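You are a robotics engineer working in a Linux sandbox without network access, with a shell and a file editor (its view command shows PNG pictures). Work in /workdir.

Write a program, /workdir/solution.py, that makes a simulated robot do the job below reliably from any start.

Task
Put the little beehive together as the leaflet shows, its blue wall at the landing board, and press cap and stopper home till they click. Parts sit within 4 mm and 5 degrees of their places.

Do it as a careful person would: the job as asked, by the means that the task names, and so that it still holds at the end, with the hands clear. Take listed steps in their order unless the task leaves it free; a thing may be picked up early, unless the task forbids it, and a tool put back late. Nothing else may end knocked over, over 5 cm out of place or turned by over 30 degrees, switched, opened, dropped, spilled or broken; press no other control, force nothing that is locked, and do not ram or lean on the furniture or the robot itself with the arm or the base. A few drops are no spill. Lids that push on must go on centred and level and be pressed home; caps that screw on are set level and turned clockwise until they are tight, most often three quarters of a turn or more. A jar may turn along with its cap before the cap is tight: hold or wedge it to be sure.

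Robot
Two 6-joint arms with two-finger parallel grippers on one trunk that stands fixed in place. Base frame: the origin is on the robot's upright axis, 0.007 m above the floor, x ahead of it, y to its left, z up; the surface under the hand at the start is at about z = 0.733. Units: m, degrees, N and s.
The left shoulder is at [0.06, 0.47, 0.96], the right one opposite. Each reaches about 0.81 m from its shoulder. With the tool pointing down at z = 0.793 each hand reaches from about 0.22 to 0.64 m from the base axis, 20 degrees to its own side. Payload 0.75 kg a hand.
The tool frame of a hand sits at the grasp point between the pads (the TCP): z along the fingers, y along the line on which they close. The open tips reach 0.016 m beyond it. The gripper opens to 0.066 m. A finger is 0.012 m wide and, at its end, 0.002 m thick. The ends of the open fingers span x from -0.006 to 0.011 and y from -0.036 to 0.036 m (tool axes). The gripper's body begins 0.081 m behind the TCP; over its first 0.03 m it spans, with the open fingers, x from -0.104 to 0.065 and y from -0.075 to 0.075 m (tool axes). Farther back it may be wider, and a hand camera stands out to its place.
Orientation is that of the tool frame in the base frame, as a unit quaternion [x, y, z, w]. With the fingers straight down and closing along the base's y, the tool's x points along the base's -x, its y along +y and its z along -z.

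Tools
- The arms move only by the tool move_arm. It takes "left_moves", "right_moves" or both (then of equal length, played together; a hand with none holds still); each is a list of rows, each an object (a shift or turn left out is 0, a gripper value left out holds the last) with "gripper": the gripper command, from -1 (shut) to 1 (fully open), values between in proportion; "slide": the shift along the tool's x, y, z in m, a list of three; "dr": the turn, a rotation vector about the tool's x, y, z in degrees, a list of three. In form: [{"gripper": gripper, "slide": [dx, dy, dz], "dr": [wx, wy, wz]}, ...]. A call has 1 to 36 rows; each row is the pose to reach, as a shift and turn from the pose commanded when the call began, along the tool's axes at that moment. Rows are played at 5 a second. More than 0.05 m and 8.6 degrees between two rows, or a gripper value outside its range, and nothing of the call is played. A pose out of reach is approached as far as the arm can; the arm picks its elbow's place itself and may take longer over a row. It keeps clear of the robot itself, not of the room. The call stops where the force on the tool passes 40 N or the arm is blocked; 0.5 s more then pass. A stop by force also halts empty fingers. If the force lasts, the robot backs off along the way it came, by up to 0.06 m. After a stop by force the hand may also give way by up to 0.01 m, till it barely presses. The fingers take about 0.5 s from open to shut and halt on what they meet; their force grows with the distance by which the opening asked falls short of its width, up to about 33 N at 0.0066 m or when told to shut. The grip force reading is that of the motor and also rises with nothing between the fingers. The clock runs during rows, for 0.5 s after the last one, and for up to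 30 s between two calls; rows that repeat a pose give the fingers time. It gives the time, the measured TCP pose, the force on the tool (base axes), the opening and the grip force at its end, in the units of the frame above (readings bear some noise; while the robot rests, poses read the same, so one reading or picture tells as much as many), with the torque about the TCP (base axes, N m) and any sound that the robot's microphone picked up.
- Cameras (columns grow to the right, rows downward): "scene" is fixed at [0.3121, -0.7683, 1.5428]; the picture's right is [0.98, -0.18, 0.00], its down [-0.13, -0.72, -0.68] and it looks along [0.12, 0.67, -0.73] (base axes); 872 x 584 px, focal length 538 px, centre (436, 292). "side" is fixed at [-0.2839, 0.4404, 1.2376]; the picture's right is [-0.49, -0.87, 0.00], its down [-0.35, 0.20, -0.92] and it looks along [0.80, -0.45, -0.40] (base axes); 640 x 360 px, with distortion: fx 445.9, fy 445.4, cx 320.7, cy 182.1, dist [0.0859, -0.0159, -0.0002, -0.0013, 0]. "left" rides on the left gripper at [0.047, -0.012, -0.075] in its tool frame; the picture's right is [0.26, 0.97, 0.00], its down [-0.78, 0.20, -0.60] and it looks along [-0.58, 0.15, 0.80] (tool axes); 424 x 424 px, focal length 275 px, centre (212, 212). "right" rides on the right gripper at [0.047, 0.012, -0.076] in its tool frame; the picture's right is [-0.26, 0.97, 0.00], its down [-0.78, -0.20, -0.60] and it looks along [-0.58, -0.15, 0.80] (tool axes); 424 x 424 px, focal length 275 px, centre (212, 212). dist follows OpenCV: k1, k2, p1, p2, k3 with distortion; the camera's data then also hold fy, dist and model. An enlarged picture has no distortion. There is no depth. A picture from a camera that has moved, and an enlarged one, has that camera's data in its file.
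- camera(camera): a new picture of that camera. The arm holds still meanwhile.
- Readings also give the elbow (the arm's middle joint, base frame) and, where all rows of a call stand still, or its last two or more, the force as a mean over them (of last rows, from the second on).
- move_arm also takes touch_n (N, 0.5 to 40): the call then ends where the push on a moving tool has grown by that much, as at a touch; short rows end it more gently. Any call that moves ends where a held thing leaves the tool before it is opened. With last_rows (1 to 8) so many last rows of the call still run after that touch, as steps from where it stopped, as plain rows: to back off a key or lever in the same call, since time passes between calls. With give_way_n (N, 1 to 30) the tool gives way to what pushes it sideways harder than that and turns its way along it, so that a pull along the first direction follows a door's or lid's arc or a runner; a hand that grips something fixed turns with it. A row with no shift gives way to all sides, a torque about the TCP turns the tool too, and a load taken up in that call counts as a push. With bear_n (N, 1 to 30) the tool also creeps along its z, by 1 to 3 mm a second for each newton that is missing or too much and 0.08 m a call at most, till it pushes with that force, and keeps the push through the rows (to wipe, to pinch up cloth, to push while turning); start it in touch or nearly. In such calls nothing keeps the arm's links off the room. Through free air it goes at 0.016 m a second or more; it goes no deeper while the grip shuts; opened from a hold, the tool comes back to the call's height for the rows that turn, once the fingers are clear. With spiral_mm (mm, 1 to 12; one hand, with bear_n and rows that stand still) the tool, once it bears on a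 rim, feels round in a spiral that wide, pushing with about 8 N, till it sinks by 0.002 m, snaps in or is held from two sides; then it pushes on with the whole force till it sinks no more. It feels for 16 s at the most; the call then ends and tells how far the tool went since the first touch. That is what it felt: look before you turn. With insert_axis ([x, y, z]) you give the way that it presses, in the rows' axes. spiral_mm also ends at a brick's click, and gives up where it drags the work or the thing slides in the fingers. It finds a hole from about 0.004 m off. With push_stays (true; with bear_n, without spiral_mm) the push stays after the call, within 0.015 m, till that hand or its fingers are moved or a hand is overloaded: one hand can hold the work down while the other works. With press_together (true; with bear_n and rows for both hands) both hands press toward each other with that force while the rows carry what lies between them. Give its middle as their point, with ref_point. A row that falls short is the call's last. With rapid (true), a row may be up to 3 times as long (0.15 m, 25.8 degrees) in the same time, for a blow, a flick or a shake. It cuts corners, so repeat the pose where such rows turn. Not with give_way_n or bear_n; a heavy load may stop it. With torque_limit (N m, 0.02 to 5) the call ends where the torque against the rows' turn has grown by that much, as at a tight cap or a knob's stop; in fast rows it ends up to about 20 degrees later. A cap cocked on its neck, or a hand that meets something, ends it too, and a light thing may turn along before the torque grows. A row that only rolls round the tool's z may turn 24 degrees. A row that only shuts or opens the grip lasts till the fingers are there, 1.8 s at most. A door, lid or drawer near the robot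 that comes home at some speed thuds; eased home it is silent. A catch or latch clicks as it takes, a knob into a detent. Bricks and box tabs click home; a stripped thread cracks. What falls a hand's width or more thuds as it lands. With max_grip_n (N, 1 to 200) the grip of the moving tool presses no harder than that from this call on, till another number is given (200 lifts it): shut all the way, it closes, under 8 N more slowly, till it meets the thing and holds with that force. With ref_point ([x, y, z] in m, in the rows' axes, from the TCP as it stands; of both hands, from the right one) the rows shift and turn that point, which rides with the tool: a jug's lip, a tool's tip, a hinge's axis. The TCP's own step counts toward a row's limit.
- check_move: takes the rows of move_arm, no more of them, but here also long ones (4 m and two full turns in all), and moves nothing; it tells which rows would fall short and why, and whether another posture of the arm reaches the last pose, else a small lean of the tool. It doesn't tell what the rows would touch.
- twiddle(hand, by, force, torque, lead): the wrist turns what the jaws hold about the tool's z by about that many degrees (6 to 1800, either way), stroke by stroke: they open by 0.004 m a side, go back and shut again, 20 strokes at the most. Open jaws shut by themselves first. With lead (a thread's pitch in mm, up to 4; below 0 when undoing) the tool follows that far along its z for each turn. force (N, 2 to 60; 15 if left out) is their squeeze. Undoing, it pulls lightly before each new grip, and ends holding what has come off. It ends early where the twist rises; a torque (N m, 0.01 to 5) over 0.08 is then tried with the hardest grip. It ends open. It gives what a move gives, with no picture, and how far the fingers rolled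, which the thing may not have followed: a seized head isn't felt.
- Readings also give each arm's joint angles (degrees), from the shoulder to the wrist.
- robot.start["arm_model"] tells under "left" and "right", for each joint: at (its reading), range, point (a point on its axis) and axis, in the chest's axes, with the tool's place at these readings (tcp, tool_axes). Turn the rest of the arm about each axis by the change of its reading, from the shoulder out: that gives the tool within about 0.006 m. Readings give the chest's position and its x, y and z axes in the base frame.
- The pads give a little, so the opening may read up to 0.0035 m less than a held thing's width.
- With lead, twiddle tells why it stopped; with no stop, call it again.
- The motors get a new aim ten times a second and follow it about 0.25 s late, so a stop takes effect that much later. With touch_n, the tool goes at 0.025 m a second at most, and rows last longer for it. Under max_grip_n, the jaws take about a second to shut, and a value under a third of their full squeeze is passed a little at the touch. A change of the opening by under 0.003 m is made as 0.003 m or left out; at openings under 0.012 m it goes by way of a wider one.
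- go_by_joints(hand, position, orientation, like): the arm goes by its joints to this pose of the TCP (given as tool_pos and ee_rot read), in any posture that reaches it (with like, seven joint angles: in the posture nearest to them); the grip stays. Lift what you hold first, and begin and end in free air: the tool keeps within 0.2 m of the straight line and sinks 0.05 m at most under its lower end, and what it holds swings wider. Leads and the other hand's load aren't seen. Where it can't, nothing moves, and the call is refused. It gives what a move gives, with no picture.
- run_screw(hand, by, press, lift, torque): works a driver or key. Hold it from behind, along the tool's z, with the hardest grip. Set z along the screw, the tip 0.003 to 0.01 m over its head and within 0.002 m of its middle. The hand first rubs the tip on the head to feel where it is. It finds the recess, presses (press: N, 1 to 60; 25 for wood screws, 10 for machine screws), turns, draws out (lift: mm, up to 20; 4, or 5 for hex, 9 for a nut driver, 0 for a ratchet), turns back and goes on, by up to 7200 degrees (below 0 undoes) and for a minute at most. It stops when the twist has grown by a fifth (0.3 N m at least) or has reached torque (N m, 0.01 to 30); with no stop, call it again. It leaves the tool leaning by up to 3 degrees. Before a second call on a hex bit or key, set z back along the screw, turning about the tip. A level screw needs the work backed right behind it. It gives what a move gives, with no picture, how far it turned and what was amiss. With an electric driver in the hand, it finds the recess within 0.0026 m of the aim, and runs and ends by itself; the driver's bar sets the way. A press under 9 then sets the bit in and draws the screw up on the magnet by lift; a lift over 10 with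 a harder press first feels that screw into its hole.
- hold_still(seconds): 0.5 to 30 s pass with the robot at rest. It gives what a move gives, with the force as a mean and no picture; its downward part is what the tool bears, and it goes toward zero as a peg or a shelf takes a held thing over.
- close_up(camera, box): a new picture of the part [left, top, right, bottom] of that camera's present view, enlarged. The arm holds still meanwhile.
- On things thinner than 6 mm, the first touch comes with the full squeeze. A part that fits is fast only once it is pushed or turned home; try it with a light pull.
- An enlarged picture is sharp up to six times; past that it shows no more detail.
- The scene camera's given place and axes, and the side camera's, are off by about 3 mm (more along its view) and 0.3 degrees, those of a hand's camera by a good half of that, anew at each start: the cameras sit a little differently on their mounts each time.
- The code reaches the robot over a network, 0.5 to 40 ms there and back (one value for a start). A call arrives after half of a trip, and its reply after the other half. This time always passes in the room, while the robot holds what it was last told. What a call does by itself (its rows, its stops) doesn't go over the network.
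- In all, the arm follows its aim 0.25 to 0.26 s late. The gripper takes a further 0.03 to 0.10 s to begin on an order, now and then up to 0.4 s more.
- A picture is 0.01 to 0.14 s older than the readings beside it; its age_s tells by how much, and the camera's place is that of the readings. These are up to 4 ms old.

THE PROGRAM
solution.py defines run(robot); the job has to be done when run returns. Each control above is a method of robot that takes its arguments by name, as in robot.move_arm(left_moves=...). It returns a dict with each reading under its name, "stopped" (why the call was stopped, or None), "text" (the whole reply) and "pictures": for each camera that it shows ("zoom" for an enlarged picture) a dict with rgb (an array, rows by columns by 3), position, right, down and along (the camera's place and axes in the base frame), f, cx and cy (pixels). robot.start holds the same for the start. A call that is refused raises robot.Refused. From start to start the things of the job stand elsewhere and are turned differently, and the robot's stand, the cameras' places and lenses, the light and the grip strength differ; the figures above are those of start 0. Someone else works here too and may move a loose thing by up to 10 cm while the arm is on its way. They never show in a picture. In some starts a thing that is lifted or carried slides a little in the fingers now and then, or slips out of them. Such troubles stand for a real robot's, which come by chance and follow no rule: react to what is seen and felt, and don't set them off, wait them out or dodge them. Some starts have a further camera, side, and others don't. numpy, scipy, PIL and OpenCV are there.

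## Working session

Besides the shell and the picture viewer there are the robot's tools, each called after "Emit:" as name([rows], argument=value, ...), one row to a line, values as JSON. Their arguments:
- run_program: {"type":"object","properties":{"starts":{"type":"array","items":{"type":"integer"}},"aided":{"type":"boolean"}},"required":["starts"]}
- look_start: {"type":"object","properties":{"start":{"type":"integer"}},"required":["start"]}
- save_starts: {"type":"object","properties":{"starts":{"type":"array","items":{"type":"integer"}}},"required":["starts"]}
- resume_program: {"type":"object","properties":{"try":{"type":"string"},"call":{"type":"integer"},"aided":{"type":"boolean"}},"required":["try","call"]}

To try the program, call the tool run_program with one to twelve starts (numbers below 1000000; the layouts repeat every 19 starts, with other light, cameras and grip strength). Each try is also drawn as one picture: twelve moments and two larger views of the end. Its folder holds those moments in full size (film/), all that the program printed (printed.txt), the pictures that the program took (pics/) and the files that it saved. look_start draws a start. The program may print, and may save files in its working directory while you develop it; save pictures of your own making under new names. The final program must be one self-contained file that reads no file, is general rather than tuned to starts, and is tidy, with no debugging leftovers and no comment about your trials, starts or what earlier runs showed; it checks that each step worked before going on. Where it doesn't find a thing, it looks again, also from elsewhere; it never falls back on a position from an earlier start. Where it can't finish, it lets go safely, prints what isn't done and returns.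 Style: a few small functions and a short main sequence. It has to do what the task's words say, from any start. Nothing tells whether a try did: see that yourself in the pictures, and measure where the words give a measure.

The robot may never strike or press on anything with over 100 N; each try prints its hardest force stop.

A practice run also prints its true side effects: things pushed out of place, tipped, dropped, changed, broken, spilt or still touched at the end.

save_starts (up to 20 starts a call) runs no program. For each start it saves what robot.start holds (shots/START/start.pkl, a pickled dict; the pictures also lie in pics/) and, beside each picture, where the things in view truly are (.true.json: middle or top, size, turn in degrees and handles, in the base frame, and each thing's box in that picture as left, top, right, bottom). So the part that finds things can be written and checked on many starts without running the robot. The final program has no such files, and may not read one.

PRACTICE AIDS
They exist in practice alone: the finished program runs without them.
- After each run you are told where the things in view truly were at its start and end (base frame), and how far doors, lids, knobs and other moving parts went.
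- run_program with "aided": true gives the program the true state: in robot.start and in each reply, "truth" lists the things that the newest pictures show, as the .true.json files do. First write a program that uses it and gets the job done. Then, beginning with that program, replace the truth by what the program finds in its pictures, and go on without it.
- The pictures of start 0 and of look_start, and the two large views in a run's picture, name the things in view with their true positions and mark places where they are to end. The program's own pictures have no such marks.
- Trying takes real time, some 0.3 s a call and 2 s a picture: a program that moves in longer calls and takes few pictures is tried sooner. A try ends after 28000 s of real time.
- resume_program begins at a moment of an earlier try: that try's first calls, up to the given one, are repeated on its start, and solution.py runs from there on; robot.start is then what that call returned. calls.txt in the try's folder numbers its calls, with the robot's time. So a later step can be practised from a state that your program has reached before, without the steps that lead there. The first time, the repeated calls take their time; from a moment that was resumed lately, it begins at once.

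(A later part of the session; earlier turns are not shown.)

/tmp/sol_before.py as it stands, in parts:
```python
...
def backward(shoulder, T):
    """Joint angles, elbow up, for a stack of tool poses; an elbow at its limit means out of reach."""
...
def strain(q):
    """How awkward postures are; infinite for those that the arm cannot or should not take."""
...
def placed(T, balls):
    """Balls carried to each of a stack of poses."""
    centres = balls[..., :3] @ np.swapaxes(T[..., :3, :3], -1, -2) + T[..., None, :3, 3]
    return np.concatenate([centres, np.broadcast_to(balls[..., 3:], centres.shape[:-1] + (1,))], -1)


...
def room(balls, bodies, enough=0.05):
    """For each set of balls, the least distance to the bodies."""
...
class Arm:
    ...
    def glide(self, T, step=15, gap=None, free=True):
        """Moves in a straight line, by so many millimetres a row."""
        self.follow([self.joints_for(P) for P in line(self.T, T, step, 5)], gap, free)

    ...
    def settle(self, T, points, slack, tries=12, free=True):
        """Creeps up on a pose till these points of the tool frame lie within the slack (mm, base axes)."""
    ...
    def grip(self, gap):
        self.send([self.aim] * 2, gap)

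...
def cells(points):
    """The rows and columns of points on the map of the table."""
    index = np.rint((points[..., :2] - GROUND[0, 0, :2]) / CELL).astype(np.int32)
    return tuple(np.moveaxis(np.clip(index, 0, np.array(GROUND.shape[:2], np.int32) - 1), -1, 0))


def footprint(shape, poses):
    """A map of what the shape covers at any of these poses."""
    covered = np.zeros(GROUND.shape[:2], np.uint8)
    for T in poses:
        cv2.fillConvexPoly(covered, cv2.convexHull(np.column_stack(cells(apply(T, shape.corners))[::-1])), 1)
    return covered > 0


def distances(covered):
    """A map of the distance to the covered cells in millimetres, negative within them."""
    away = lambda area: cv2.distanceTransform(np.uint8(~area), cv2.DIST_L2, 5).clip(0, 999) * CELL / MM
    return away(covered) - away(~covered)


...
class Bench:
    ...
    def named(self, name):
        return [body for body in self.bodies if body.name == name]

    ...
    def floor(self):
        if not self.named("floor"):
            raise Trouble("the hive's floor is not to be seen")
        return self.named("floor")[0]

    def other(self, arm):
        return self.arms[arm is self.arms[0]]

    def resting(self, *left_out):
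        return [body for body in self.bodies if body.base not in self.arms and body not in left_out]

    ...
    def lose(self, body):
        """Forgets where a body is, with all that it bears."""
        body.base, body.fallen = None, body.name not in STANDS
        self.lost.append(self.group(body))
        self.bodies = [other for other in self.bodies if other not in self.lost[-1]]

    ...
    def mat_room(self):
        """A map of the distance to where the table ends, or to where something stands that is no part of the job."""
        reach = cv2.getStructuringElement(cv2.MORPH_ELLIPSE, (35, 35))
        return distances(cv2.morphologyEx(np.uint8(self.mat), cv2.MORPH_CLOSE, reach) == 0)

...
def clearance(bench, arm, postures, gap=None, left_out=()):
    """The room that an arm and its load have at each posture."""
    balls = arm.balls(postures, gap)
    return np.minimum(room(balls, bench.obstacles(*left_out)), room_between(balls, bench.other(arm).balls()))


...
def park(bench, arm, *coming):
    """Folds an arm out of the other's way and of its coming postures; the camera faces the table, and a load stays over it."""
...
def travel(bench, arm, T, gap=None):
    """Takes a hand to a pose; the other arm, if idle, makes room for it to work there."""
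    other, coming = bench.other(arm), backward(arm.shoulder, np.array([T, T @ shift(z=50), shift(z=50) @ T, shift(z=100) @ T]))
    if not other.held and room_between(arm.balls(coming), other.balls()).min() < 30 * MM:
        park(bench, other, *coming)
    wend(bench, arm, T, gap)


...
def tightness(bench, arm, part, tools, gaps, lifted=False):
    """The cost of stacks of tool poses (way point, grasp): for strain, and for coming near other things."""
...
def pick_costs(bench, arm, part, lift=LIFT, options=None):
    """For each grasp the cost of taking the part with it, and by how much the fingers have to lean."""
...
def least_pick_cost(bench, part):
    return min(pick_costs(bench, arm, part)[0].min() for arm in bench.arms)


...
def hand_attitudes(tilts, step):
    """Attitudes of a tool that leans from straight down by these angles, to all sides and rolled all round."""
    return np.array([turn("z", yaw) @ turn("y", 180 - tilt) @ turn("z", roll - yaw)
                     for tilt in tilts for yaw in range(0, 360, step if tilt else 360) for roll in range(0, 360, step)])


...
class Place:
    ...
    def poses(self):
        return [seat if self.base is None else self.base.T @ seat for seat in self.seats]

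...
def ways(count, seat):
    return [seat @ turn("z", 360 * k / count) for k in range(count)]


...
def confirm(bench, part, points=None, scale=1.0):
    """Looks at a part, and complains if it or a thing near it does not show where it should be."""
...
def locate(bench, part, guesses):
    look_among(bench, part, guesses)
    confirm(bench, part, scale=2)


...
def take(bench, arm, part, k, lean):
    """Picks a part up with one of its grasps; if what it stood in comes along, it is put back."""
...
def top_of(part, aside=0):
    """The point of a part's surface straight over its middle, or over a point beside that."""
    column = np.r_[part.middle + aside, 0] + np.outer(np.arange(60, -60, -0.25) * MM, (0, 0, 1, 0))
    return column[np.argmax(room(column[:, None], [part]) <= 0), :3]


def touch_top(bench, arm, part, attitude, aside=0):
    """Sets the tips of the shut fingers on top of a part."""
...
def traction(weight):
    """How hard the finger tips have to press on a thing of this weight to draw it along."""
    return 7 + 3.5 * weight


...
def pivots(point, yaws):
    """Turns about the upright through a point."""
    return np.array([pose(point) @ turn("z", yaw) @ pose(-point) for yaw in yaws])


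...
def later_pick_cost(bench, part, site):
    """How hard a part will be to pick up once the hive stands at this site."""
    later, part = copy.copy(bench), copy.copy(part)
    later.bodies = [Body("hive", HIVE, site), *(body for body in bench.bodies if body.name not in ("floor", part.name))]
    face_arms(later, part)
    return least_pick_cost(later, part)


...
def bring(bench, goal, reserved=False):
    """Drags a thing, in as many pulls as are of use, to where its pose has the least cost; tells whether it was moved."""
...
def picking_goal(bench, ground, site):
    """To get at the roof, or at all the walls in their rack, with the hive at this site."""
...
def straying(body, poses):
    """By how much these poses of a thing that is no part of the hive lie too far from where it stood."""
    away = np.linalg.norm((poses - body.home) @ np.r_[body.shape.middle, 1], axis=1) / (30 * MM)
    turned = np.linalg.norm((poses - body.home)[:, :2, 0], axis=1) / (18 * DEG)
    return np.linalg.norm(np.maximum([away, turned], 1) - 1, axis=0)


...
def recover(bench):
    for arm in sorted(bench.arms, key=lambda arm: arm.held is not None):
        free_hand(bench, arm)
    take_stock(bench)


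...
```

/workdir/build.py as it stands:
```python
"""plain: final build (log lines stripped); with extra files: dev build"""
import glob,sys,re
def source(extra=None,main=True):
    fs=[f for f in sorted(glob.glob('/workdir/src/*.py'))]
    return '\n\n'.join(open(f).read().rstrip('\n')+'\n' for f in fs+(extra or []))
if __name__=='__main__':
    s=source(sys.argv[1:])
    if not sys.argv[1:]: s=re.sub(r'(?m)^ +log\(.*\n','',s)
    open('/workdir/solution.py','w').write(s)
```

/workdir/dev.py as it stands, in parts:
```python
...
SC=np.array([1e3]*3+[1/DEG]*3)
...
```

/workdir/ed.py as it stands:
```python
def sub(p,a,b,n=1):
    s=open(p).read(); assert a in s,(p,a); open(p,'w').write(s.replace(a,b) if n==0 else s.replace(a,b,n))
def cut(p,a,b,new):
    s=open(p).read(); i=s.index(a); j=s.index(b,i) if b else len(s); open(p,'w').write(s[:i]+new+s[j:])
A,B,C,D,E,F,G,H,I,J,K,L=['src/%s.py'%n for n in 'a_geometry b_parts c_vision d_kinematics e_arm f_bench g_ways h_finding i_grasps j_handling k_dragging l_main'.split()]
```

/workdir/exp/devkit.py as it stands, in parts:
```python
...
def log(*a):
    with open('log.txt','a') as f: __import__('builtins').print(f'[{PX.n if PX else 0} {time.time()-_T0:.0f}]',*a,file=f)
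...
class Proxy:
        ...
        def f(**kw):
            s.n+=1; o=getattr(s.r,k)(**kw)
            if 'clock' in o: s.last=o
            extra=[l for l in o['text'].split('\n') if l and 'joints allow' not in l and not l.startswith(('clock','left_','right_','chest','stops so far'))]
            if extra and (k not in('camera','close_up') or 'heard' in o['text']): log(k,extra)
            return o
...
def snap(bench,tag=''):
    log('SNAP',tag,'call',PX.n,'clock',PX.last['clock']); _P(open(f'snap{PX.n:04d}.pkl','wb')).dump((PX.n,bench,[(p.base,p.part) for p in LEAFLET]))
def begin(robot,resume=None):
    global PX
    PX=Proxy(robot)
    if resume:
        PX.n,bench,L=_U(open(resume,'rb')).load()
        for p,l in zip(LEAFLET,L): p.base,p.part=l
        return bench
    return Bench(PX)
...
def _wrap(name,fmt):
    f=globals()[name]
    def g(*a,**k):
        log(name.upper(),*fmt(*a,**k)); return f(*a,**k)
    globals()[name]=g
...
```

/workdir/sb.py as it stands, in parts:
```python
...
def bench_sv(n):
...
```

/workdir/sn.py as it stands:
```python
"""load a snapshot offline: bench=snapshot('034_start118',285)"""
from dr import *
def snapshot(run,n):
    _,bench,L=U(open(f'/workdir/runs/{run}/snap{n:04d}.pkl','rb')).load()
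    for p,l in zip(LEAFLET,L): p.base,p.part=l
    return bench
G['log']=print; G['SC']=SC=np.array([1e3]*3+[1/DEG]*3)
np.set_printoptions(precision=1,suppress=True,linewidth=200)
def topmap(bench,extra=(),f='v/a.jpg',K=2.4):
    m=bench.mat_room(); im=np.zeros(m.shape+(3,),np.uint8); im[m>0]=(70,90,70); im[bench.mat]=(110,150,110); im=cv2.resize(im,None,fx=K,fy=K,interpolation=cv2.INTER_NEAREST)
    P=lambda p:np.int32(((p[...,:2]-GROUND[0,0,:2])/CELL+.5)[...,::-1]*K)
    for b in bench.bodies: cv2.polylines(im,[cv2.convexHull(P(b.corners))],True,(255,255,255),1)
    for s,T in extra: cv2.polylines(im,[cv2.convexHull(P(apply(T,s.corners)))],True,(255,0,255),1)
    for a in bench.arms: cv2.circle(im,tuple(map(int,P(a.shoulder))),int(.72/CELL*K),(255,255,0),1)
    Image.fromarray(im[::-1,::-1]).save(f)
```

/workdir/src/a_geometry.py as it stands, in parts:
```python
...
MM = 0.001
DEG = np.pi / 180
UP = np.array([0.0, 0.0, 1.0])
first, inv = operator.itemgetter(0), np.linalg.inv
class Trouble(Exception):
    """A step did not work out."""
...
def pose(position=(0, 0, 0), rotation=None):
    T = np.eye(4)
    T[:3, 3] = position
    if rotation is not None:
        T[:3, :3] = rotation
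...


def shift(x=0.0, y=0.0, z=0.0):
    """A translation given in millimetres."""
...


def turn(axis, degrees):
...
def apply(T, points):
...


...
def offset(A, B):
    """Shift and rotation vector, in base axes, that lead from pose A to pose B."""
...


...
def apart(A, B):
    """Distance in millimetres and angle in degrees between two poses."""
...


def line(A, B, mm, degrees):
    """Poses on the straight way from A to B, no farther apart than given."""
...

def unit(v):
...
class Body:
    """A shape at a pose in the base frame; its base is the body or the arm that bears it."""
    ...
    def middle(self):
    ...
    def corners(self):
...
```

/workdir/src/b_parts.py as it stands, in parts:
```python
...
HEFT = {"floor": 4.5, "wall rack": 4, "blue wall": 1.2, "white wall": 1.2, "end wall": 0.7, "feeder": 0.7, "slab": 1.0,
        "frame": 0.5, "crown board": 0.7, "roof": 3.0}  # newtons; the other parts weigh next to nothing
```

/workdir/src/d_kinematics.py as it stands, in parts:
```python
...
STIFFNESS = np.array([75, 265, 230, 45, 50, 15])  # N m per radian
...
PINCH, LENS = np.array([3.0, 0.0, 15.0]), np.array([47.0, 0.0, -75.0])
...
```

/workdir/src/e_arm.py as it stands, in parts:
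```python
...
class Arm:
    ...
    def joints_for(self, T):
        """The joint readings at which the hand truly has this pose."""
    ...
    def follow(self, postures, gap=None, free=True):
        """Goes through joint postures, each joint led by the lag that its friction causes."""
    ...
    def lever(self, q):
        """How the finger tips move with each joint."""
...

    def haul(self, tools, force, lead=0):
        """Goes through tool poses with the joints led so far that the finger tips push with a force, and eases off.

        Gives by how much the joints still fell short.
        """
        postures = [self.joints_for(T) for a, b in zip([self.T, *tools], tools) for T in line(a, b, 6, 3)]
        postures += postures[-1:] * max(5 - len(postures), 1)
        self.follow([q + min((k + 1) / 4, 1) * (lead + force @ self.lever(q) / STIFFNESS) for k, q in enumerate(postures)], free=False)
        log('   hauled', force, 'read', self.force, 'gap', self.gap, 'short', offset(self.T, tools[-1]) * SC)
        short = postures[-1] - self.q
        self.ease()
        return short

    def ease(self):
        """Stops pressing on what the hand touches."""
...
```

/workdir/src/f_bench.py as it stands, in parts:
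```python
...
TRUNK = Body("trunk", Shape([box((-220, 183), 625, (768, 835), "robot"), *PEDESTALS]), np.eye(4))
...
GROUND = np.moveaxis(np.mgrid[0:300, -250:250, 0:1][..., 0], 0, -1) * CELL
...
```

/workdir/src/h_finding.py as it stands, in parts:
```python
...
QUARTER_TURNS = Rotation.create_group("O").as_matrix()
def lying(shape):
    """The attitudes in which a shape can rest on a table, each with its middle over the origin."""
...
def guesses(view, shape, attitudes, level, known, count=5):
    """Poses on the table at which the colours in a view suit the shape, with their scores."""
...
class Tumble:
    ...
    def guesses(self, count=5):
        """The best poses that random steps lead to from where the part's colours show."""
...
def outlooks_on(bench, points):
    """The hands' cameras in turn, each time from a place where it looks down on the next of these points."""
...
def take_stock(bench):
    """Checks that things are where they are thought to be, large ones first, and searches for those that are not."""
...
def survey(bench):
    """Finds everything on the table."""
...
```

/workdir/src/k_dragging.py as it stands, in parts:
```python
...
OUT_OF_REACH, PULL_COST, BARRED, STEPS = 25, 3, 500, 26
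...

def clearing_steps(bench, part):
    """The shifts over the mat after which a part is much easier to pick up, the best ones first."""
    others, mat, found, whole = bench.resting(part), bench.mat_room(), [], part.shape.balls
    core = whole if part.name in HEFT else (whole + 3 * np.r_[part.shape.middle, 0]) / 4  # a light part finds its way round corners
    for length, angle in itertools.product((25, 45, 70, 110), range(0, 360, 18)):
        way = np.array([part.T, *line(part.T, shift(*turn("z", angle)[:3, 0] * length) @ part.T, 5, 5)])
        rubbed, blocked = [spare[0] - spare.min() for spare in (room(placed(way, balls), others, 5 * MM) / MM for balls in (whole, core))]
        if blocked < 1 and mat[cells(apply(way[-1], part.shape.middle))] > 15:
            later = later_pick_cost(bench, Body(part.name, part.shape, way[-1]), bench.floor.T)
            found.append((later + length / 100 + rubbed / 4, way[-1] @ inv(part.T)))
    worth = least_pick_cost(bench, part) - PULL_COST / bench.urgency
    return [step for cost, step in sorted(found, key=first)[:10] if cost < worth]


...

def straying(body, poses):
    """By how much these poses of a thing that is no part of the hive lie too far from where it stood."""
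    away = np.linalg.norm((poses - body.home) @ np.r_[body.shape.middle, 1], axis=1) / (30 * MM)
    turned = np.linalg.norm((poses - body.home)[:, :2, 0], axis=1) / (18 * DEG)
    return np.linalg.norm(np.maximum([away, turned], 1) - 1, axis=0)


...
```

```bash
cd /workdir && mkdir -p old/src_ctx16b && cp src/* old/src_ctx16b/ && cat ed.py && cat > /tmp/e.py <<'E'
from ed import *
sub(E,'''    def haul(self, tools, force, lead=0):
        """Goes through tool poses with the joints led so far that the finger tips push with a force, and eases off.
''','''    def haul(self, tools, forces, lead=0):
        """Goes through tool poses with the joints led so far that the finger tips push with these forces, and eases off.
''')
cut(E,'''        postures = [self.joints_for(T) for a, b in zip([self.T, *tools], tools)''','''        self.ease()
        return short''','''        stretches = zip([self.T, *tools], tools, np.broadcast_to(forces, (len(tools), 3)))
        rows = [(self.joints_for(T), force) for a, b, force in stretches for T in line(a, b, 6, 3)]
        rows += rows[-1:] * max(5 - len(rows), 1)
        self.follow([q + min((k + 1) / 4, 1) * (lead + force @ self.lever(q) / STIFFNESS) for k, (q, force) in enumerate(rows)], free=False)
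        log('   hauled', rows[-1][1], 'read', self.force, 'gap', self.gap, 'short', offset(self.T, tools[-1]) * SC)
        short = rows[-1][0] - self.q
''')
E
PYTHONPATH=$PYTHONPATH:/workdir python3 /tmp/e.py; sed -n 164,184p src/e_arm.py; cat exp/drops.py | head -40
```

```text
def sub(p,a,b,n=1):
    s=open(p).read(); assert a in s,(p,a); open(p,'w').write(s.replace(a,b) if n==0 else s.replace(a,b,n))
def cut(p,a,b,new):
    s=open(p).read(); i=s.index(a); j=s.index(b,i) if b else len(s); open(p,'w').write(s[:i]+new+s[j:])
A,B,C,D,E,F,G,H,I,J,K,L=['src/%s.py'%n for n in 'a_geometry b_parts c_vision d_kinematics e_arm f_bench g_ways h_finding i_grasps j_handling k_dragging l_main'.split()]
        return J[:3] + np.cross(J[3:].T, forward(self.shoulder, q)[0][:3, :3] @ PINCH * MM).T

    def haul(self, tools, forces, lead=0):
        """Goes through tool poses with the joints led so far that the finger tips push with these forces, and eases off.

        Gives by how much the joints still fell short.
        """
        stretches = zip([self.T, *tools], tools, np.broadcast_to(forces, (len(tools), 3)))
        rows = [(self.joints_for(T), force) for a, b, force in stretches for T in line(a, b, 6, 3)]
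        rows += rows[-1:] * max(5 - len(rows), 1)
        self.follow([q + min((k + 1) / 4, 1) * (lead + force @ self.lever(q) / STIFFNESS) for k, (q, force) in enumerate(rows)], free=False)
        log('   hauled', rows[-1][1], 'read', self.force, 'gap', self.gap, 'short', offset(self.T, tools[-1]) * SC)
        short = rows[-1][0] - self.q
        self.ease()
        return short

    def ease(self):
        """Stops pressing on what the hand touches."""
        self.follow([self.q], free=False)

    def settle(self, T, points, slack, tries=12, free=True):
enc=lambda p:{**p,'rgb':cv2.imencode('.png',np.asarray(p['rgb']))[1]}
def record(bench,owner,spot):
    if owner is not bench: bench.glance(owner)
    r=PX.camera(camera=owner.side); p=r['pictures'][owner.side]; lens=owner.lens
    half=lens.size/2*(0.3 if owner is bench else 0.6); m=np.clip(lens.project(spot)[0],half,lens.size-half)
    z=PX.close_up(camera=owner.side,box=[int(round(v)) for v in (*(m-half),*(m+half))])['pictures']['zoom']
    return dict(side=owner.side,pic=enc(p),tiles=[enc(z)],reading={k:v for k,v in PX.last.items() if k!='pictures'},errors=[a.errors.copy() for a in bench.arms],truth=r.get('truth'))
def drop(bench,names,far,rng):
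    cands=[b for b in bench.bodies if b.name in names and least_pick_cost(bench,b)<12]
    if not cands: return
    part=cands[rng.integers(len(cands))]; confirm(bench,part,scale=3)
    picks={a:pick_costs(bench,a,part) for a in bench.arms}; arm=min(bench.arms,key=lambda a:picks[a][0].min()); c,l=picks[arm]; k=(c+rng.random(len(c))*1.5).argmin()
    park(bench,bench.other(arm))
    if far:
        take(bench,arm,part,k,l[k]); M=meeting_poses(); M=M[M[:,0,3]>0.4]; c=strain(backward(arm.shoulder,M))+twist_cost(part,arm.hold,M)+rng.random(len(M))*2+10*(M[:,2,3]-1)
        c+=np.interp(bench.mat_room()[cells(M@inv(arm.hold)@np.r_[part.shape.middle,1])],(0,80),(5,0))
        travel(bench,arm,M[c.argmin()])
    else:
        pinch(bench,arm,part,k,l[k]); seize(arm,part,k); h=rng.uniform(45,110); arm.glide(shift(*rng.normal(size=2)*0,25)@arm.T,6,free=False); arm.glide(shift(*rng.normal(size=2)*4,h-25)@arm.T,6,free=False)
    arm.held=None; arm.grip(arm.gap+8); bench.lose(part); arm.glide(shift(z=40)@arm.T); park(bench,arm)
    spot=part.middle*[1,1,0]+bench.table.T[:3,3]; n=PX.n; snap(bench,'DROP %s %s'%(part.name,far))
    D=[record(bench,bench,spot)]
    for o in outlooks_on(bench,[spot+rng.normal(size=3)*[s,s,0] for s in (0,0.06,0.08,0.08)]): D.append(record(bench,o,spot))
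    pickle.dump(D,open(f'drop{n:04d}.pkl','wb'))
def run(robot):
    bench=begin(robot); survey(bench); rng=np.random.default_rng(int(abs(robot.start['left_tool_pos'][0])*1e4))
    for names,far in ((('end wall','blue wall','white wall'),rng.random()<0.3),(('frame','feeder','slab'),rng.random()<0.3),(('yellow slide','green slide','cage','cap','stopper','crown board'),True)):
        try: drop(bench,names,far,rng)
        except Trouble as e:
            log('TROUBLE',e)
            try:
                for arm in bench.arms: free_hand(bench,arm)
            except Trouble: return
        except Exception: log('CRASH',traceback.format_exc()); return
```

```bash
cd /workdir && cat > /tmp/e.py <<'E'
from ed import *
cut(K,'def clearing_steps(bench, part):','def straying(body, poses):','')
open('src/k_flat.py','w').write('''# ---------------------------------------------------------------- parts that the fingers cannot get round

def shifting_cost(bench, part, step):
    """The cost of shifting a part over the mat; infinite where something is in the way."""
    way, whole = np.array([part.T, *line(part.T, step @ part.T, 5, 5)]), part.shape.balls
    core = whole if part.name in HEFT else (whole + 3 * np.r_[part.shape.middle, 0]) / 4  # a light part finds its way round corners
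    spares = [room(placed(way, balls), bench.resting(part), 5 * MM) / MM for balls in (whole, core)]
    rubbed, blocked = [spare[0] - spare.min() for spare in spares]
    free = blocked < 1 and bench.mat_room()[cells(apply(way[-1], part.shape.middle))] > 15
    return 10 * np.linalg.norm(step[:3, 3]) + rubbed / 4 if free else np.inf


def clearing_steps(bench, part):
    """The shifts over the mat after which a part is much easier to pick up, the best ones first."""
    steps = [shift(*turn("z", angle)[:3, 0] * length) for length in (25, 45, 70, 110) for angle in range(0, 360, 18)]
    found = [(cost + later_pick_cost(bench, Body(part.name, part.shape, step @ part.T), bench.floor.T), step)
             for step in steps if np.isfinite(cost := shifting_cost(bench, part, step))]
    worth = least_pick_cost(bench, part) - PULL_COST / bench.urgency
    return [step for cost, step in sorted(found, key=first)[:10] if cost < worth]


def best_hand(bench, part, points, course):
    """The cost, the arm and the attitude that are best for shut fingers that pass some points, pointing about along a course."""
    attitudes = hand_attitudes(range(0, 51, 10), 20)
    tools = np.array([pose(point) @ attitudes @ shift(*-PINCH) for point in points])
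    costs = np.array([tightness(bench, arm, part, tools, np.zeros(len(attitudes))) for arm in bench.arms])
    costs += 12 * (1 - attitudes[:, :3, 2] @ unit(course)) + bench.random.random(len(attitudes))
    return costs.min(), bench.arms[costs.min(1).argmin()], attitudes[costs.min(0).argmin(), :3, :3]


def look_after(bench, arm, part, guesses):
    """Takes the fingers off a part that they have shoved, and looks where it has got to."""
    part.T = guesses[0]
    arm.glide(shift(z=30) @ arm.T, 6)
    for _ in outlooks_on(bench, [part.middle]):
        locate(bench, part, guesses)


def draw_along(bench, part, steps):
    """Presses on a flat part and draws it over the mat by the first of these steps that a hand can make; tells whether it did."""
    for step in steps:
        course = unit(step[:3, 3])
        rim = 1 / np.abs(course @ part.T[:3, :3] / (part.shape.high - part.shape.middle)).max()
        for aside in np.outer((max(part.shape.radius - 0.1, 0), 0.5 * rim, 0.85 * rim), course):
            top = top_of(part, aside)
            cost, arm, attitude = best_hand(bench, part, (top + 30 * MM * UP, top, apply(step, top)), -UP)
            if np.isfinite(cost):
                park(bench, bench.other(arm))
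                touch_top(bench, arm, part, attitude, aside)
                arm.haul([step @ arm.T], traction(HEFT.get(part.name, 0)) * (0.3 * course - UP))
                turned = pivots(apply(arm.T, PINCH * MM), (0, -12, 12, -25, 25)) @ step @ part.T
                look_after(bench, arm, part, [*turned, *line(step @ part.T, part.T, 12, 5)])
                return True
    return False


def sides_of(shape):
    """Frames along the foot of a shape's four sides, each with its x pointing inward."""
    for side in ways(4, pose(shape.middle * [1, 1, 0])):
        depth, width = np.abs((shape.high - shape.middle) @ side[:3, :2]) / MM
        yield from (side @ shift(-depth, along) for along in np.linspace(40 - width, width - 40, 5))


class Tipping:
    """How a plate that lies flat is pushed against the side of a heavy thing, and stood on its edge there."""

    def __init__(self, part, stop, side):
        self.part, self.stop, self.side, foot = part, stop, side, stop.T @ side
        squared = pose(rotation=max(QUARTER_TURNS, key=lambda R: np.vdot(foot[:3, :3] @ R, part.T[:3, :3])))
        length, _, thickness = np.abs(apply(squared, part.shape.high - part.shape.low)) / MM
        hinges = np.array([foot @ shift(x=-thickness * np.sin(degrees * DEG)) @ turn("y", degrees) for degrees in range(0, 91, 6)])
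        self.poses = hinges @ shift(-length / 2, 0, thickness / 2) @ squared @ pose(-part.shape.middle)
        self.rims = hinges @ shift(-length - 2, 0, thickness / 2)  # where the finger tips are, pushing along x
        self.behind = apply(part.T @ inv(self.poses[0]) @ self.rims[0], (-12 * MM, 0, 0))
        self.skew = apart(part.T, self.poses[0])[1]
        missing = (apply(self.poses[0], part.shape.middle) - part.middle - (9 + 0.6 * self.skew) * MM * foot[:3, 0]) * [1, 1, 0]
        self.far = np.linalg.norm(missing) > 22 * MM
        self.step = pose(missing * self.far)

    def hand(self, bench):
        start, tips = apply(self.step, self.behind), self.rims[::5, :3, 3]
        return best_hand(bench, self.part, [start + 30 * MM * UP, start, *tips, tips[-1] + 30 * MM * UP], 0.5 * self.rims[0, :3, 0] - UP)

    def cost(self, bench):
        cost = shifting_cost(bench, self.part, self.step) + self.far + (self.skew / 15) ** 2
        if room(placed(self.poses, self.part.shape.balls), [TRUNK, *bench.resting(self.part, self.stop)]).min() < 3 * MM or cost > 20:
            return np.inf
        return cost + self.hand(bench)[0] + later_pick_cost(bench, Body(self.part.name, self.part.shape, self.poses[-1]), bench.floor.T)


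def stand_up(bench, part):
    """Takes the next step toward standing a plate on its edge: draws it near, squares it, or tips it up; tells whether it did."""
    plans = [Tipping(part, stop, side) for stop in bench.resting() if stop.name.endswith(("rack", "roof")) for side in sides_of(stop.shape)]
    cost, plan = min(((plan.cost(bench), plan) for plan in plans), key=first, default=(np.inf, None))
    if np.isinf(cost) or plan.far:
        return np.isfinite(cost) and draw_along(bench, part, [plan.step])
    _, arm, attitude = plan.hand(bench)
    tool_at = lambda point: pose(point, attitude) @ shift(*-PINCH)
    park(bench, bench.other(arm))
    travel(bench, arm, tool_at(plan.behind + 25 * MM * UP), 0)
    confirm(bench, part, scale=2)
    plan = Tipping(part, plan.stop, plan.side)
    arm.glide(tool_at(plan.behind), 6, free=False)
    arm.settle(tool_at(plan.behind), [PINCH * MM], (3, 3, 1), 4, free=False)
    rims = plan.rims[:1] if plan.skew > 15 else plan.rims
    arm.haul([tool_at(tip) for tip in rims[:, :3, 3]], 3.5 * rims[:, :3, 0])
    look_after(bench, arm, part, [plan.poses[len(rims) - 1], plan.poses[0], part.T])
    log('   TIPPED', len(rims), plan.stop.name, offset(plan.poses[len(rims) - 1], part.T) * SC, 'lean', attitude[:, 2] @ rims[0, :3, :3], 'x', attitude[:, 0] @ rims[0, :3, :3])
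    return True


def bring_part(bench, part):
    """Gets a part to where it can be picked up."""
    ground = part.base or part
    for _ in range(5):
        if ground not in bench.arms and ground.name in ("wall rack", "roof"):
            bring(bench, picking_goal(bench, ground, bench.floor.T))
        if part.base or least_pick_cost(bench, part) * bench.urgency < 8:
            break
        flat_plate = part.name in ("end wall", "slab") and np.ptp(part.corners[:, 2]) < 22 * MM
        if not (stand_up(bench, part) if flat_plate else draw_along(bench, part, clearing_steps(bench, part))):
            break
''')
E
PYTHONPATH=$PYTHONPATH:/workdir python3 /tmp/e.py; cat > exp/flat.py <<'E'
_print=print
def print(*a): log('PRINT',*a); _print(str(a[0])[:90])
_wrap('touch_top',lambda b,a,p,t,*r:(p.name,t[:,2])); _wrap('recover',lambda b:())
def grab(bench,part):
    if part not in bench.bodies: raise Trouble('lost')
    if part.base in bench.arms: return
    snap(bench,'GRAB'); bring_part(bench,part); confirm(bench,part,scale=3)
    picks={a:pick_costs(bench,a,part) for a in bench.arms}; arm=min(bench.arms,key=lambda a:picks[a][0].min()); c,l=picks[arm]
    if not np.isfinite(c.min()): raise Trouble('no grasp')
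    park(bench,bench.other(arm)); take(bench,arm,part,c.argmin(),l[c.argmin()])
def tries(bench,f,*a):
    for k in range(4):
        try:
            if k: recover(bench)
            f(bench,*a); return True
        except (Trouble,bench.robot.Refused) as e: print(e)
def drop(bench,part,rng):
    arm=part.base; taken=np.any([footprint(b.shape,[b.T]) for b in bench.resting()],0); free=np.minimum(distances(taken),bench.mat_room()-10)
    P=GROUND[(free>45)&(GROUND[...,0]>.27)]; P=P[rng.permutation(len(P))[:3000]]
    S=np.array([pose(p)@bench.table.T@shift(z=60)@turn('z',rng.uniform(0,360))@turn('x',rng.uniform(20,35)) for p in P])
    tools=S@turn('y',180)@shift(z=-part.shape.radius*1400)
    q=backward(arm.shoulder,tools); c=strain(q)-np.minimum(free[cells(P)],80)/8+rng.random(len(P))*2; k=np.argsort(c)[:60]; k=k[clearance(bench,arm,q[k])>.015][0]
    travel(bench,arm,tools[k]); arm.held=None; arm.grip(50); bench.lose(part); arm.glide(shift(z=30)@arm.T); park(bench,arm); take_stock(bench)
def run(robot):
    bench=begin(robot); survey(bench); rng=np.random.default_rng(int(abs(robot.start['left_tool_pos'][0])*1e4))
    part=min(bench.named(['end wall','end wall','slab'][rng.integers(3)]),key=lambda b:b.middle[0])
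    try:
        for n in range(4):
            if not tries(bench,grab,part): break
            print('HELD %d %s'%(n,part.name))
            if n<3: drop(bench,part,rng)
    except Exception: log('CRASH',traceback.format_exc()); snap(bench,'crash'); raise
E
export OMP_NUM_THREADS=1 OPENBLAS_NUM_THREADS=1; python3 build.py exp/devkit.py exp/flat.py; cat sb.py; cat dev.py | head -20; cat > /tmp/e2.py <<'E'
from sn import *
from sb import bench_sv
import time
rng=np.random.default_rng(0)
class Done(Exception): pass
def pk(*a): raise Done
G['park']=pk
for n in range(0,19,2):
    b=bench_sv(n); p=min(b.named('end wall'),key=lambda b:b.middle[0]); p.base=None
    taken=np.any([footprint(x.shape,[x.T]) for x in b.resting(p)],0); free=np.minimum(distances(taken),b.mat_room())
    P=GROUND[(free>62)&(GROUND[...,0]>.27)&(GROUND[...,0]<.62)&(abs(GROUND[...,1])<.5)]
    if not len(P): print(n,'none'); continue
    p.T=pose(P[rng.integers(len(P))])@b.table.T@turn('z',rng.uniform(0,360))@lying(p.shape)[0]
    t=time.time()
    plans=[Tipping(p,s,side) for s in b.resting() if s.name.endswith(('rack','roof')) for side in sides_of(s.shape)]
    C=np.array([x.cost(b) for x in plans]); x=plans[C.argmin()]
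    try: r=stand_up(b,p)
    except Done: r='go'
    print(n,p.middle*1e3,np.isfinite(C).sum(),'%.1f'%C.min(),x.stop.name,x.step[:2,3]*1e3,'%.0f'%x.skew,r,'%.1fs'%(time.time()-t))
E
PYTHONPATH=$PYTHONPATH:/workdir python3 /tmp/e2.py
```

```text
"""offline bench from the offline survey"""
from tm import *
from rp import Replay
def bench_sv(n):
    r=Replay(n); m=Mock(n,globals()); m.start=r.start; m.st={k:v for k,v in m.start.items() if k!='pictures'}
    m.aim={h:pose(m.st[h+'_tool_pos'],Rotation.from_quat(m.st[h+'_ee_rot']).as_matrix()) for h in('left','right')}
    bench=Bench(m); B,bench.mat,bench.table.T,L,E=pickle.load(open(f'/workdir/v/sv{n}.pkl','rb'))
    r.goto(bench,0); bench.lens=View(r.pic); bench.lens.T=L; [setattr(a.view,"cast",0) for a in bench.arms]
    bench.bodies=[Body(k,SHAPES[k],T) for k,T,_ in B]
    for b,(_,_,k) in zip(bench.bodies,B): b.base=None if k is None else bench.bodies[k]
    for a,e in zip(bench.arms,E): a.errors=e
    for b in bench.bodies: bench.mat|=footprint(b.shape,[b.T])
    bench.rim=cv2.convexHull(max(cv2.findContours(np.uint8(bench.mat),0,2)[0],key=cv2.contourArea)); bench.beyond=distances(cv2.fillConvexPoly(np.zeros_like(bench.mat,np.uint8),cv2.convexHull(np.vstack([bench.rim[:,0],np.column_stack(cells(TRUNK.corners)[::-1])])),1)>0)
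    return bench
def tmap(bench,n,extra=()):
    im=topmap(bench,n,extra); x,y=np.mgrid[0.95:0.1:-1/S,0.65:-0.95:-1/S]; off=(bench.mat_room()<0)[cells(np.dstack([x,y]))]
    im[off]=im[off]//2; return im
if __name__=='__main__':
    os.remove('v/a.jpg'); mont([tmap(bench_sv(int(n)),n) for n in sys.argv[1:]],'v/a.jpg',3,1)
import glob,json,pickle,time,sys
for _f in sorted(glob.glob('/workdir/src/*.py')): exec(compile(open(_f).read(),_f,'exec'))
from PIL import Image
from mont import mont
from tr import things
np.set_printoptions(precision=2,suppress=True,linewidth=200)
def loadpic(f):
    f=f.replace('.png','');p=json.load(open(f+'.json'));p['rgb']=np.array(Image.open(f+'.png').convert('RGB'));return p
def overlay(view,bodies,others=(),k=1,spacing=3):
    im=cv2.resize(view.rgb,None,fx=k,fy=k,interpolation=cv2.INTER_CUBIC)
    px=visible_edges(view,bodies,others,spacing)[1]
    for p in (px+0.5)*k-0.5: cv2.circle(im,(int(p[0]*16),int(p[1]*16)),8,(255,0,255),-1,cv2.LINE_AA,4)
    return im
def rectify(view,T,axes,level,ur,vr,s=8,grid=5,gain=1.0):
    """plane picture: axes like 'xy' (u right, v up), third coordinate = level (mm)"""
    i,j=['xyz'.index(a) for a in axes];k=3-i-j
    u=np.arange(ur[0],ur[1],1/s);v=np.arange(vr[1],vr[0],-1/s)
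    P=np.zeros((len(v),len(u),3));P[...,i]=u[None];P[...,j]=v[:,None];P[...,k]=level
    px=view.project(apply(T,P*MM))[0].astype(np.float32)
    im=cv2.remap(view.rgb,px,None,cv2.INTER_CUBIC); im=np.clip(im*gain,0,255).astype(np.uint8)
0 [580.  456.  754.8] 5 1.8 wall rack [ 0. -0.] 0 go 2.7s
2 [564.  148.  735.8] 6 3.4 wall rack [-0.  0.] 12 go 1.8s
4 [400.  484.  736.4] 5 5.6 frame rack [-14.3 -31.2] 19 go 3.0s
6 [ 428.  -268.   748.8] 0 inf roof [ 49.3 -25.4] 27 False 2.0s
8 [500.  372.  745.4] 10 4.1 frame rack [-54.6 -29.3] 1 go 3.9s
10 [560.  372.  742.4] 0 inf roof [  14.2 -675.5] 14 False 3.7s
12 [468.  416.  741.6] 10 4.4 wall rack [  39.1 -102.5] 8 go 5.0s
14 [608. 448. 739.] 8 7.1 wall rack [  99.3 -142.4] 0 go 2.8s
16 [508.  424.  744.6] 7 4.8 wall rack [118.5 -81.2] 8 go 3.1s
18 [ 604.  -348.   745.4] 5 11.9 roof [-35.7  20.7] 40 go 1.9s
```

Emit:
run_program(starts=[0,1,2,9], aided=true)

```text
start 0: the program ran to its end; ended at 791 s after 604 calls; force stops 0; side effects: none; picture: runs/050_start0/film.png
truly, at the start (base frame, m): hive floor middle [0.588, -0.032, 0.8], turned -81.0 degrees; blue front wall middle [0.584, 0.266, 0.791], turned -83.0 degrees; white back wall middle [0.634, 0.272, 0.791], turned -83.0 degrees; end wall middle [0.539, 0.26, 0.791], turned -83.0 degrees; end wall middle [0.497, 0.255, 0.791], turned -83.0 degrees; yellow entrance slide middle [0.432, -0.069, 0.752], turned -85.0 degrees; green vent slide middle [0.382, -0.2, 0.736], turned 178.0 degrees; comb frame middle [0.338, 0.377, 0.781], turned -81.0 degrees; comb frame middle [0.345, 0.334, 0.781], turned -81.0 degrees; comb frame middle [0.352, 0.29, 0.781], turned -81.0 degrees; comb frame middle [0.358, 0.247, 0.781], turned -81.0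 degrees; black feeder middle [0.366, 0.2, 0.781], turned -81.0 degrees; sugar slab middle [0.373, 0.155, 0.777], turned -81.0 degrees; crown board middle [0.467, -0.388, 0.744], turned -94.0 degrees; queen cage middle [0.439, 0.104, 0.768], turned 11.0 degrees; hive roof middle [0.695, -0.36, 0.767], turned -91.0 degrees
truly, at the end (base frame, m): hive floor middle [0.588, -0.032, 0.8], turned -81.0 degrees; blue front wall middle [0.584, 0.261, 0.791], turned -83.0 degrees; white back wall middle [0.634, 0.267, 0.791], turned -83.0 degrees; end wall middle [0.539, 0.255, 0.791], turned -83.0 degrees; end wall middle [0.339, 0.436, 0.738], turned -80.0 degrees; yellow entrance slide middle [0.432, -0.069, 0.752], turned -85.0 degrees; green vent slide middle [0.382, -0.2, 0.736], turned 178.0 degrees; comb frame middle [0.337, 0.361, 0.781], turned -80.0 degrees; comb frame middle [0.344, 0.318, 0.781], turned -80.0 degrees; comb frame middle [0.352, 0.274, 0.781], turned -80.0 degrees; comb frame middle [0.359, 0.231, 0.781], turned -80.0 degrees; black feeder middle [0.367, 0.185, 0.781], turned -80.0 degrees; sugar slab middle [0.375, 0.139, 0.777], turned -80.0 degrees; crown board middle [0.467, -0.388, 0.744], turned -94.0 degrees; queen cage middle [0.439, 0.104, 0.768], turned 11.0 degrees; hive roof middle [0.695, -0.36, 0.767], turned -91.0 degrees
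HELD 0 end wall
no grasp
HELD 1 end wall
the end wall is another way round
the end wall is another way round
no grasp
no grasp

start 1: the program ran to its end; ended at 808 s after 620 calls; force stops 0; side effects: none; picture: runs/050_start1/film.png
truly, at the start (base frame, m): hive floor middle [0.597, 0.237, 0.816], turned -86.0 degrees; blue front wall middle [0.569, 0.512, 0.807], turned -70.0 degrees; white back wall middle [0.616, 0.529, 0.807], turned -70.0 degrees; end wall middle [0.526, 0.496, 0.807], turned -70.0 degrees; end wall middle [0.487, 0.482, 0.807], turned -70.0 degrees; yellow entrance slide middle [0.383, -0.024, 0.752], turned 63.0 degrees; green vent slide middle [0.479, 0.088, 0.752], turned -163.0 degrees; comb frame middle [0.299, 0.531, 0.797], turned -70.0 degrees; comb frame middle [0.314, 0.49, 0.797], turned -70.0 degrees; comb frame middle [0.329, 0.449, 0.797], turned -70.0 degrees; comb frame middle [0.345, 0.408, 0.797], turned -70.0 degrees; black feeder middle [0.361, 0.363, 0.797], turned -70.0 degrees; sugar slab middle [0.377, 0.32, 0.793], turned -70.0 degrees; crown board middle [0.471, -0.195, 0.76], turned -97.0 degrees; queen cage middle [0.457, 0.179, 0.784], turned 165.0 degrees; hive roof middle [0.646, -0.07, 0.783], turned -77.0 degrees
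truly, at the end (base frame, m): hive floor middle [0.597, 0.237, 0.816], turned -86.0 degrees; blue front wall middle [0.573, 0.504, 0.807], turned -68.0 degrees; white back wall middle [0.619, 0.523, 0.807], turned -68.0 degrees; end wall middle [0.53, 0.487, 0.807], turned -68.0 degrees; end wall middle [0.41, 0.61, 0.754], turned 22.0 degrees; yellow entrance slide middle [0.383, -0.024, 0.752], turned 63.0 degrees; green vent slide middle [0.479, 0.088, 0.752], turned -163.0 degrees; comb frame middle [0.3, 0.525, 0.798], turned -70.0 degrees; comb frame middle [0.314, 0.49, 0.797], turned -70.0 degrees; comb frame middle [0.329, 0.449, 0.797], turned -70.0 degrees; comb frame middle [0.345, 0.407, 0.797], turned -70.0 degrees; black feeder middle [0.361, 0.363, 0.797], turned -70.0 degrees; sugar slab middle [0.377, 0.32, 0.793], turned -70.0 degrees; crown board middle [0.471, -0.195, 0.76], turned -97.0 degrees; queen cage middle [0.457, 0.179, 0.784], turned 165.0 degrees; hive roof middle [0.646, -0.07, 0.783], turned -77.0 degrees
HELD 0 end wall
no grasp
no grasp
no grasp
the end wall is not where it was

start 2: the program ran to its end; ended at 223 s after 239 calls; force stops 0; side effects: none; picture: runs/050_start2/film.png
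truly, at the start (base frame, m): hive floor middle [0.547, -0.325, 0.807], turned 78.0 degrees; blue front wall middle [0.633, -0.023, 0.798], turned -88.0 degrees; white back wall middle [0.683, -0.022, 0.798], turned -88.0 degrees; end wall middle [0.587, -0.025, 0.798], turned -88.0 degrees; end wall middle [0.545, -0.026, 0.798], turned -88.0 degrees; yellow entrance slide middle [0.344, -0.403, 0.742], turned 160.0 degrees; green vent slide middle [0.415, -0.266, 0.742], turned -98.0 degrees; comb frame middle [0.407, 0.186, 0.788], turned -95.0 degrees; comb frame middle [0.403, 0.142, 0.788], turned -95.0 degrees; comb frame middle [0.4, 0.098, 0.788], turned -95.0 degrees; comb frame middle [0.396, 0.055, 0.788], turned -95.0 degrees; black feeder middle [0.392, 0.008, 0.788], turned -95.0 degrees; sugar slab middle [0.388, -0.038, 0.783], turned -95.0 degrees; crown board middle [0.336, -0.582, 0.751], turned -98.0 degrees; queen cage middle [0.472, -0.154, 0.774], turned 105.0 degrees; hive roof middle [0.527, -0.672, 0.773], turned -103.0 degrees
truly, at the end (base frame, m): hive floor middle [0.547, -0.325, 0.807], turned 78.0 degrees; blue front wall middle [0.582, -0.024, 0.798], turned -106.0 degrees; white back wall middle [0.63, -0.038, 0.798], turned -106.0 degrees; end wall middle [0.531, -0.009, 0.798], turned -106.0 degrees; end wall middle [0.398, -0.833, 0.744], turned 126.0 degrees; yellow entrance slide middle [0.344, -0.403, 0.742], turned 160.0 degrees; green vent slide middle [0.415, -0.266, 0.742], turned -98.0 degrees; comb frame middle [0.407, 0.186, 0.788], turned -95.0 degrees; comb frame middle [0.403, 0.142, 0.788], turned -95.0 degrees; comb frame middle [0.4, 0.098, 0.788], turned -95.0 degrees; comb frame middle [0.396, 0.055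, 0.788], turned -95.0 degrees; black feeder middle [0.392, 0.008, 0.788], turned -95.0 degrees; sugar slab middle [0.388, -0.038, 0.783], turned -95.0 degrees; crown board middle [0.336, -0.582, 0.751], turned -98.0 degrees; queen cage middle [0.472, -0.154, 0.774], turned 105.0 degrees; hive roof middle [0.527, -0.667, 0.773], turned -105.0 degrees
HELD 0 end wall
the end wall is not where it was
no grasp
no grasp
no grasp

start 9: the program ran to its end; ended at 888 s after 721 calls; force stops 0; side effects: none; picture: runs/050_start9/film.png
truly, at the start (base frame, m): hive floor middle [0.52, -0.213, 0.805], turned -109.0 degrees; blue front wall middle [0.621, 0.023, 0.796], turned -109.0 degrees; white back wall middle [0.669, 0.007, 0.796], turned -109.0 degrees; end wall middle [0.578, 0.038, 0.796], turned -109.0 degrees; end wall middle [0.538, 0.052, 0.796], turned -109.0 degrees; yellow entrance slide middle [0.381, -0.17, 0.74], turned -24.0 degrees; green vent slide middle [0.353, -0.349, 0.74], turned 48.0 degrees; comb frame middle [0.423, 0.198, 0.786], turned -101.0 degrees; comb frame middle [0.415, 0.155, 0.786], turned -101.0 degrees; comb frame middle [0.406, 0.112, 0.786], turned -101.0 degrees; comb frame middle [0.398, 0.069, 0.786], turned -101.0 degrees; black feeder middle [0.665, 0.212, 0.78], turned 108.0 degrees; sugar slab middle [0.38, -0.023, 0.781], turned -101.0 degrees; crown board middle [0.284, -0.443, 0.749], turned -102.0 degrees; queen cage middle [0.25, -0.168, 0.772], turned 6.0 degrees; hive roof middle [0.501, -0.495, 0.771], turned -100.0 degrees
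truly, at the end (base frame, m): hive floor middle [0.52, -0.213, 0.805], turned -109.0 degrees; blue front wall middle [0.633, 0.132, 0.796], turned -166.0 degrees; white back wall middle [0.646, 0.083, 0.796], turned -166.0 degrees; end wall middle [0.62, 0.182, 0.796], turned -166.0 degrees; end wall middle [0.446, 0.263, 0.742], turned 79.0 degrees; yellow entrance slide middle [0.381, -0.17, 0.74], turned -24.0 degrees; green vent slide middle [0.353, -0.349, 0.74], turned 48.0 degrees; comb frame middle [0.422, 0.193, 0.786], turned -101.0 degrees; comb frame middle [0.414, 0.15, 0.786], turned -101.0 degrees; comb frame middle [0.405, 0.107, 0.786], turned -101.0 degrees; comb frame middle [0.397, 0.064, 0.786], turned -101.0 degrees; black feeder middle [0.627, 0.312, 0.78], turned 106.0 degrees; sugar slab middle [0.379, -0.028, 0.781], turned -101.0 degrees; crown board middle [0.284, -0.443, 0.749], turned -102.0 degrees; queen cage middle [0.25, -0.168, 0.772], turned 6.0 degrees; hive roof middle [0.501, -0.495, 0.771], turned -100.0 degrees
the fingers do not get round the end wall
HELD 0 end wall
no grasp
no grasp
no grasp
no grasp
```

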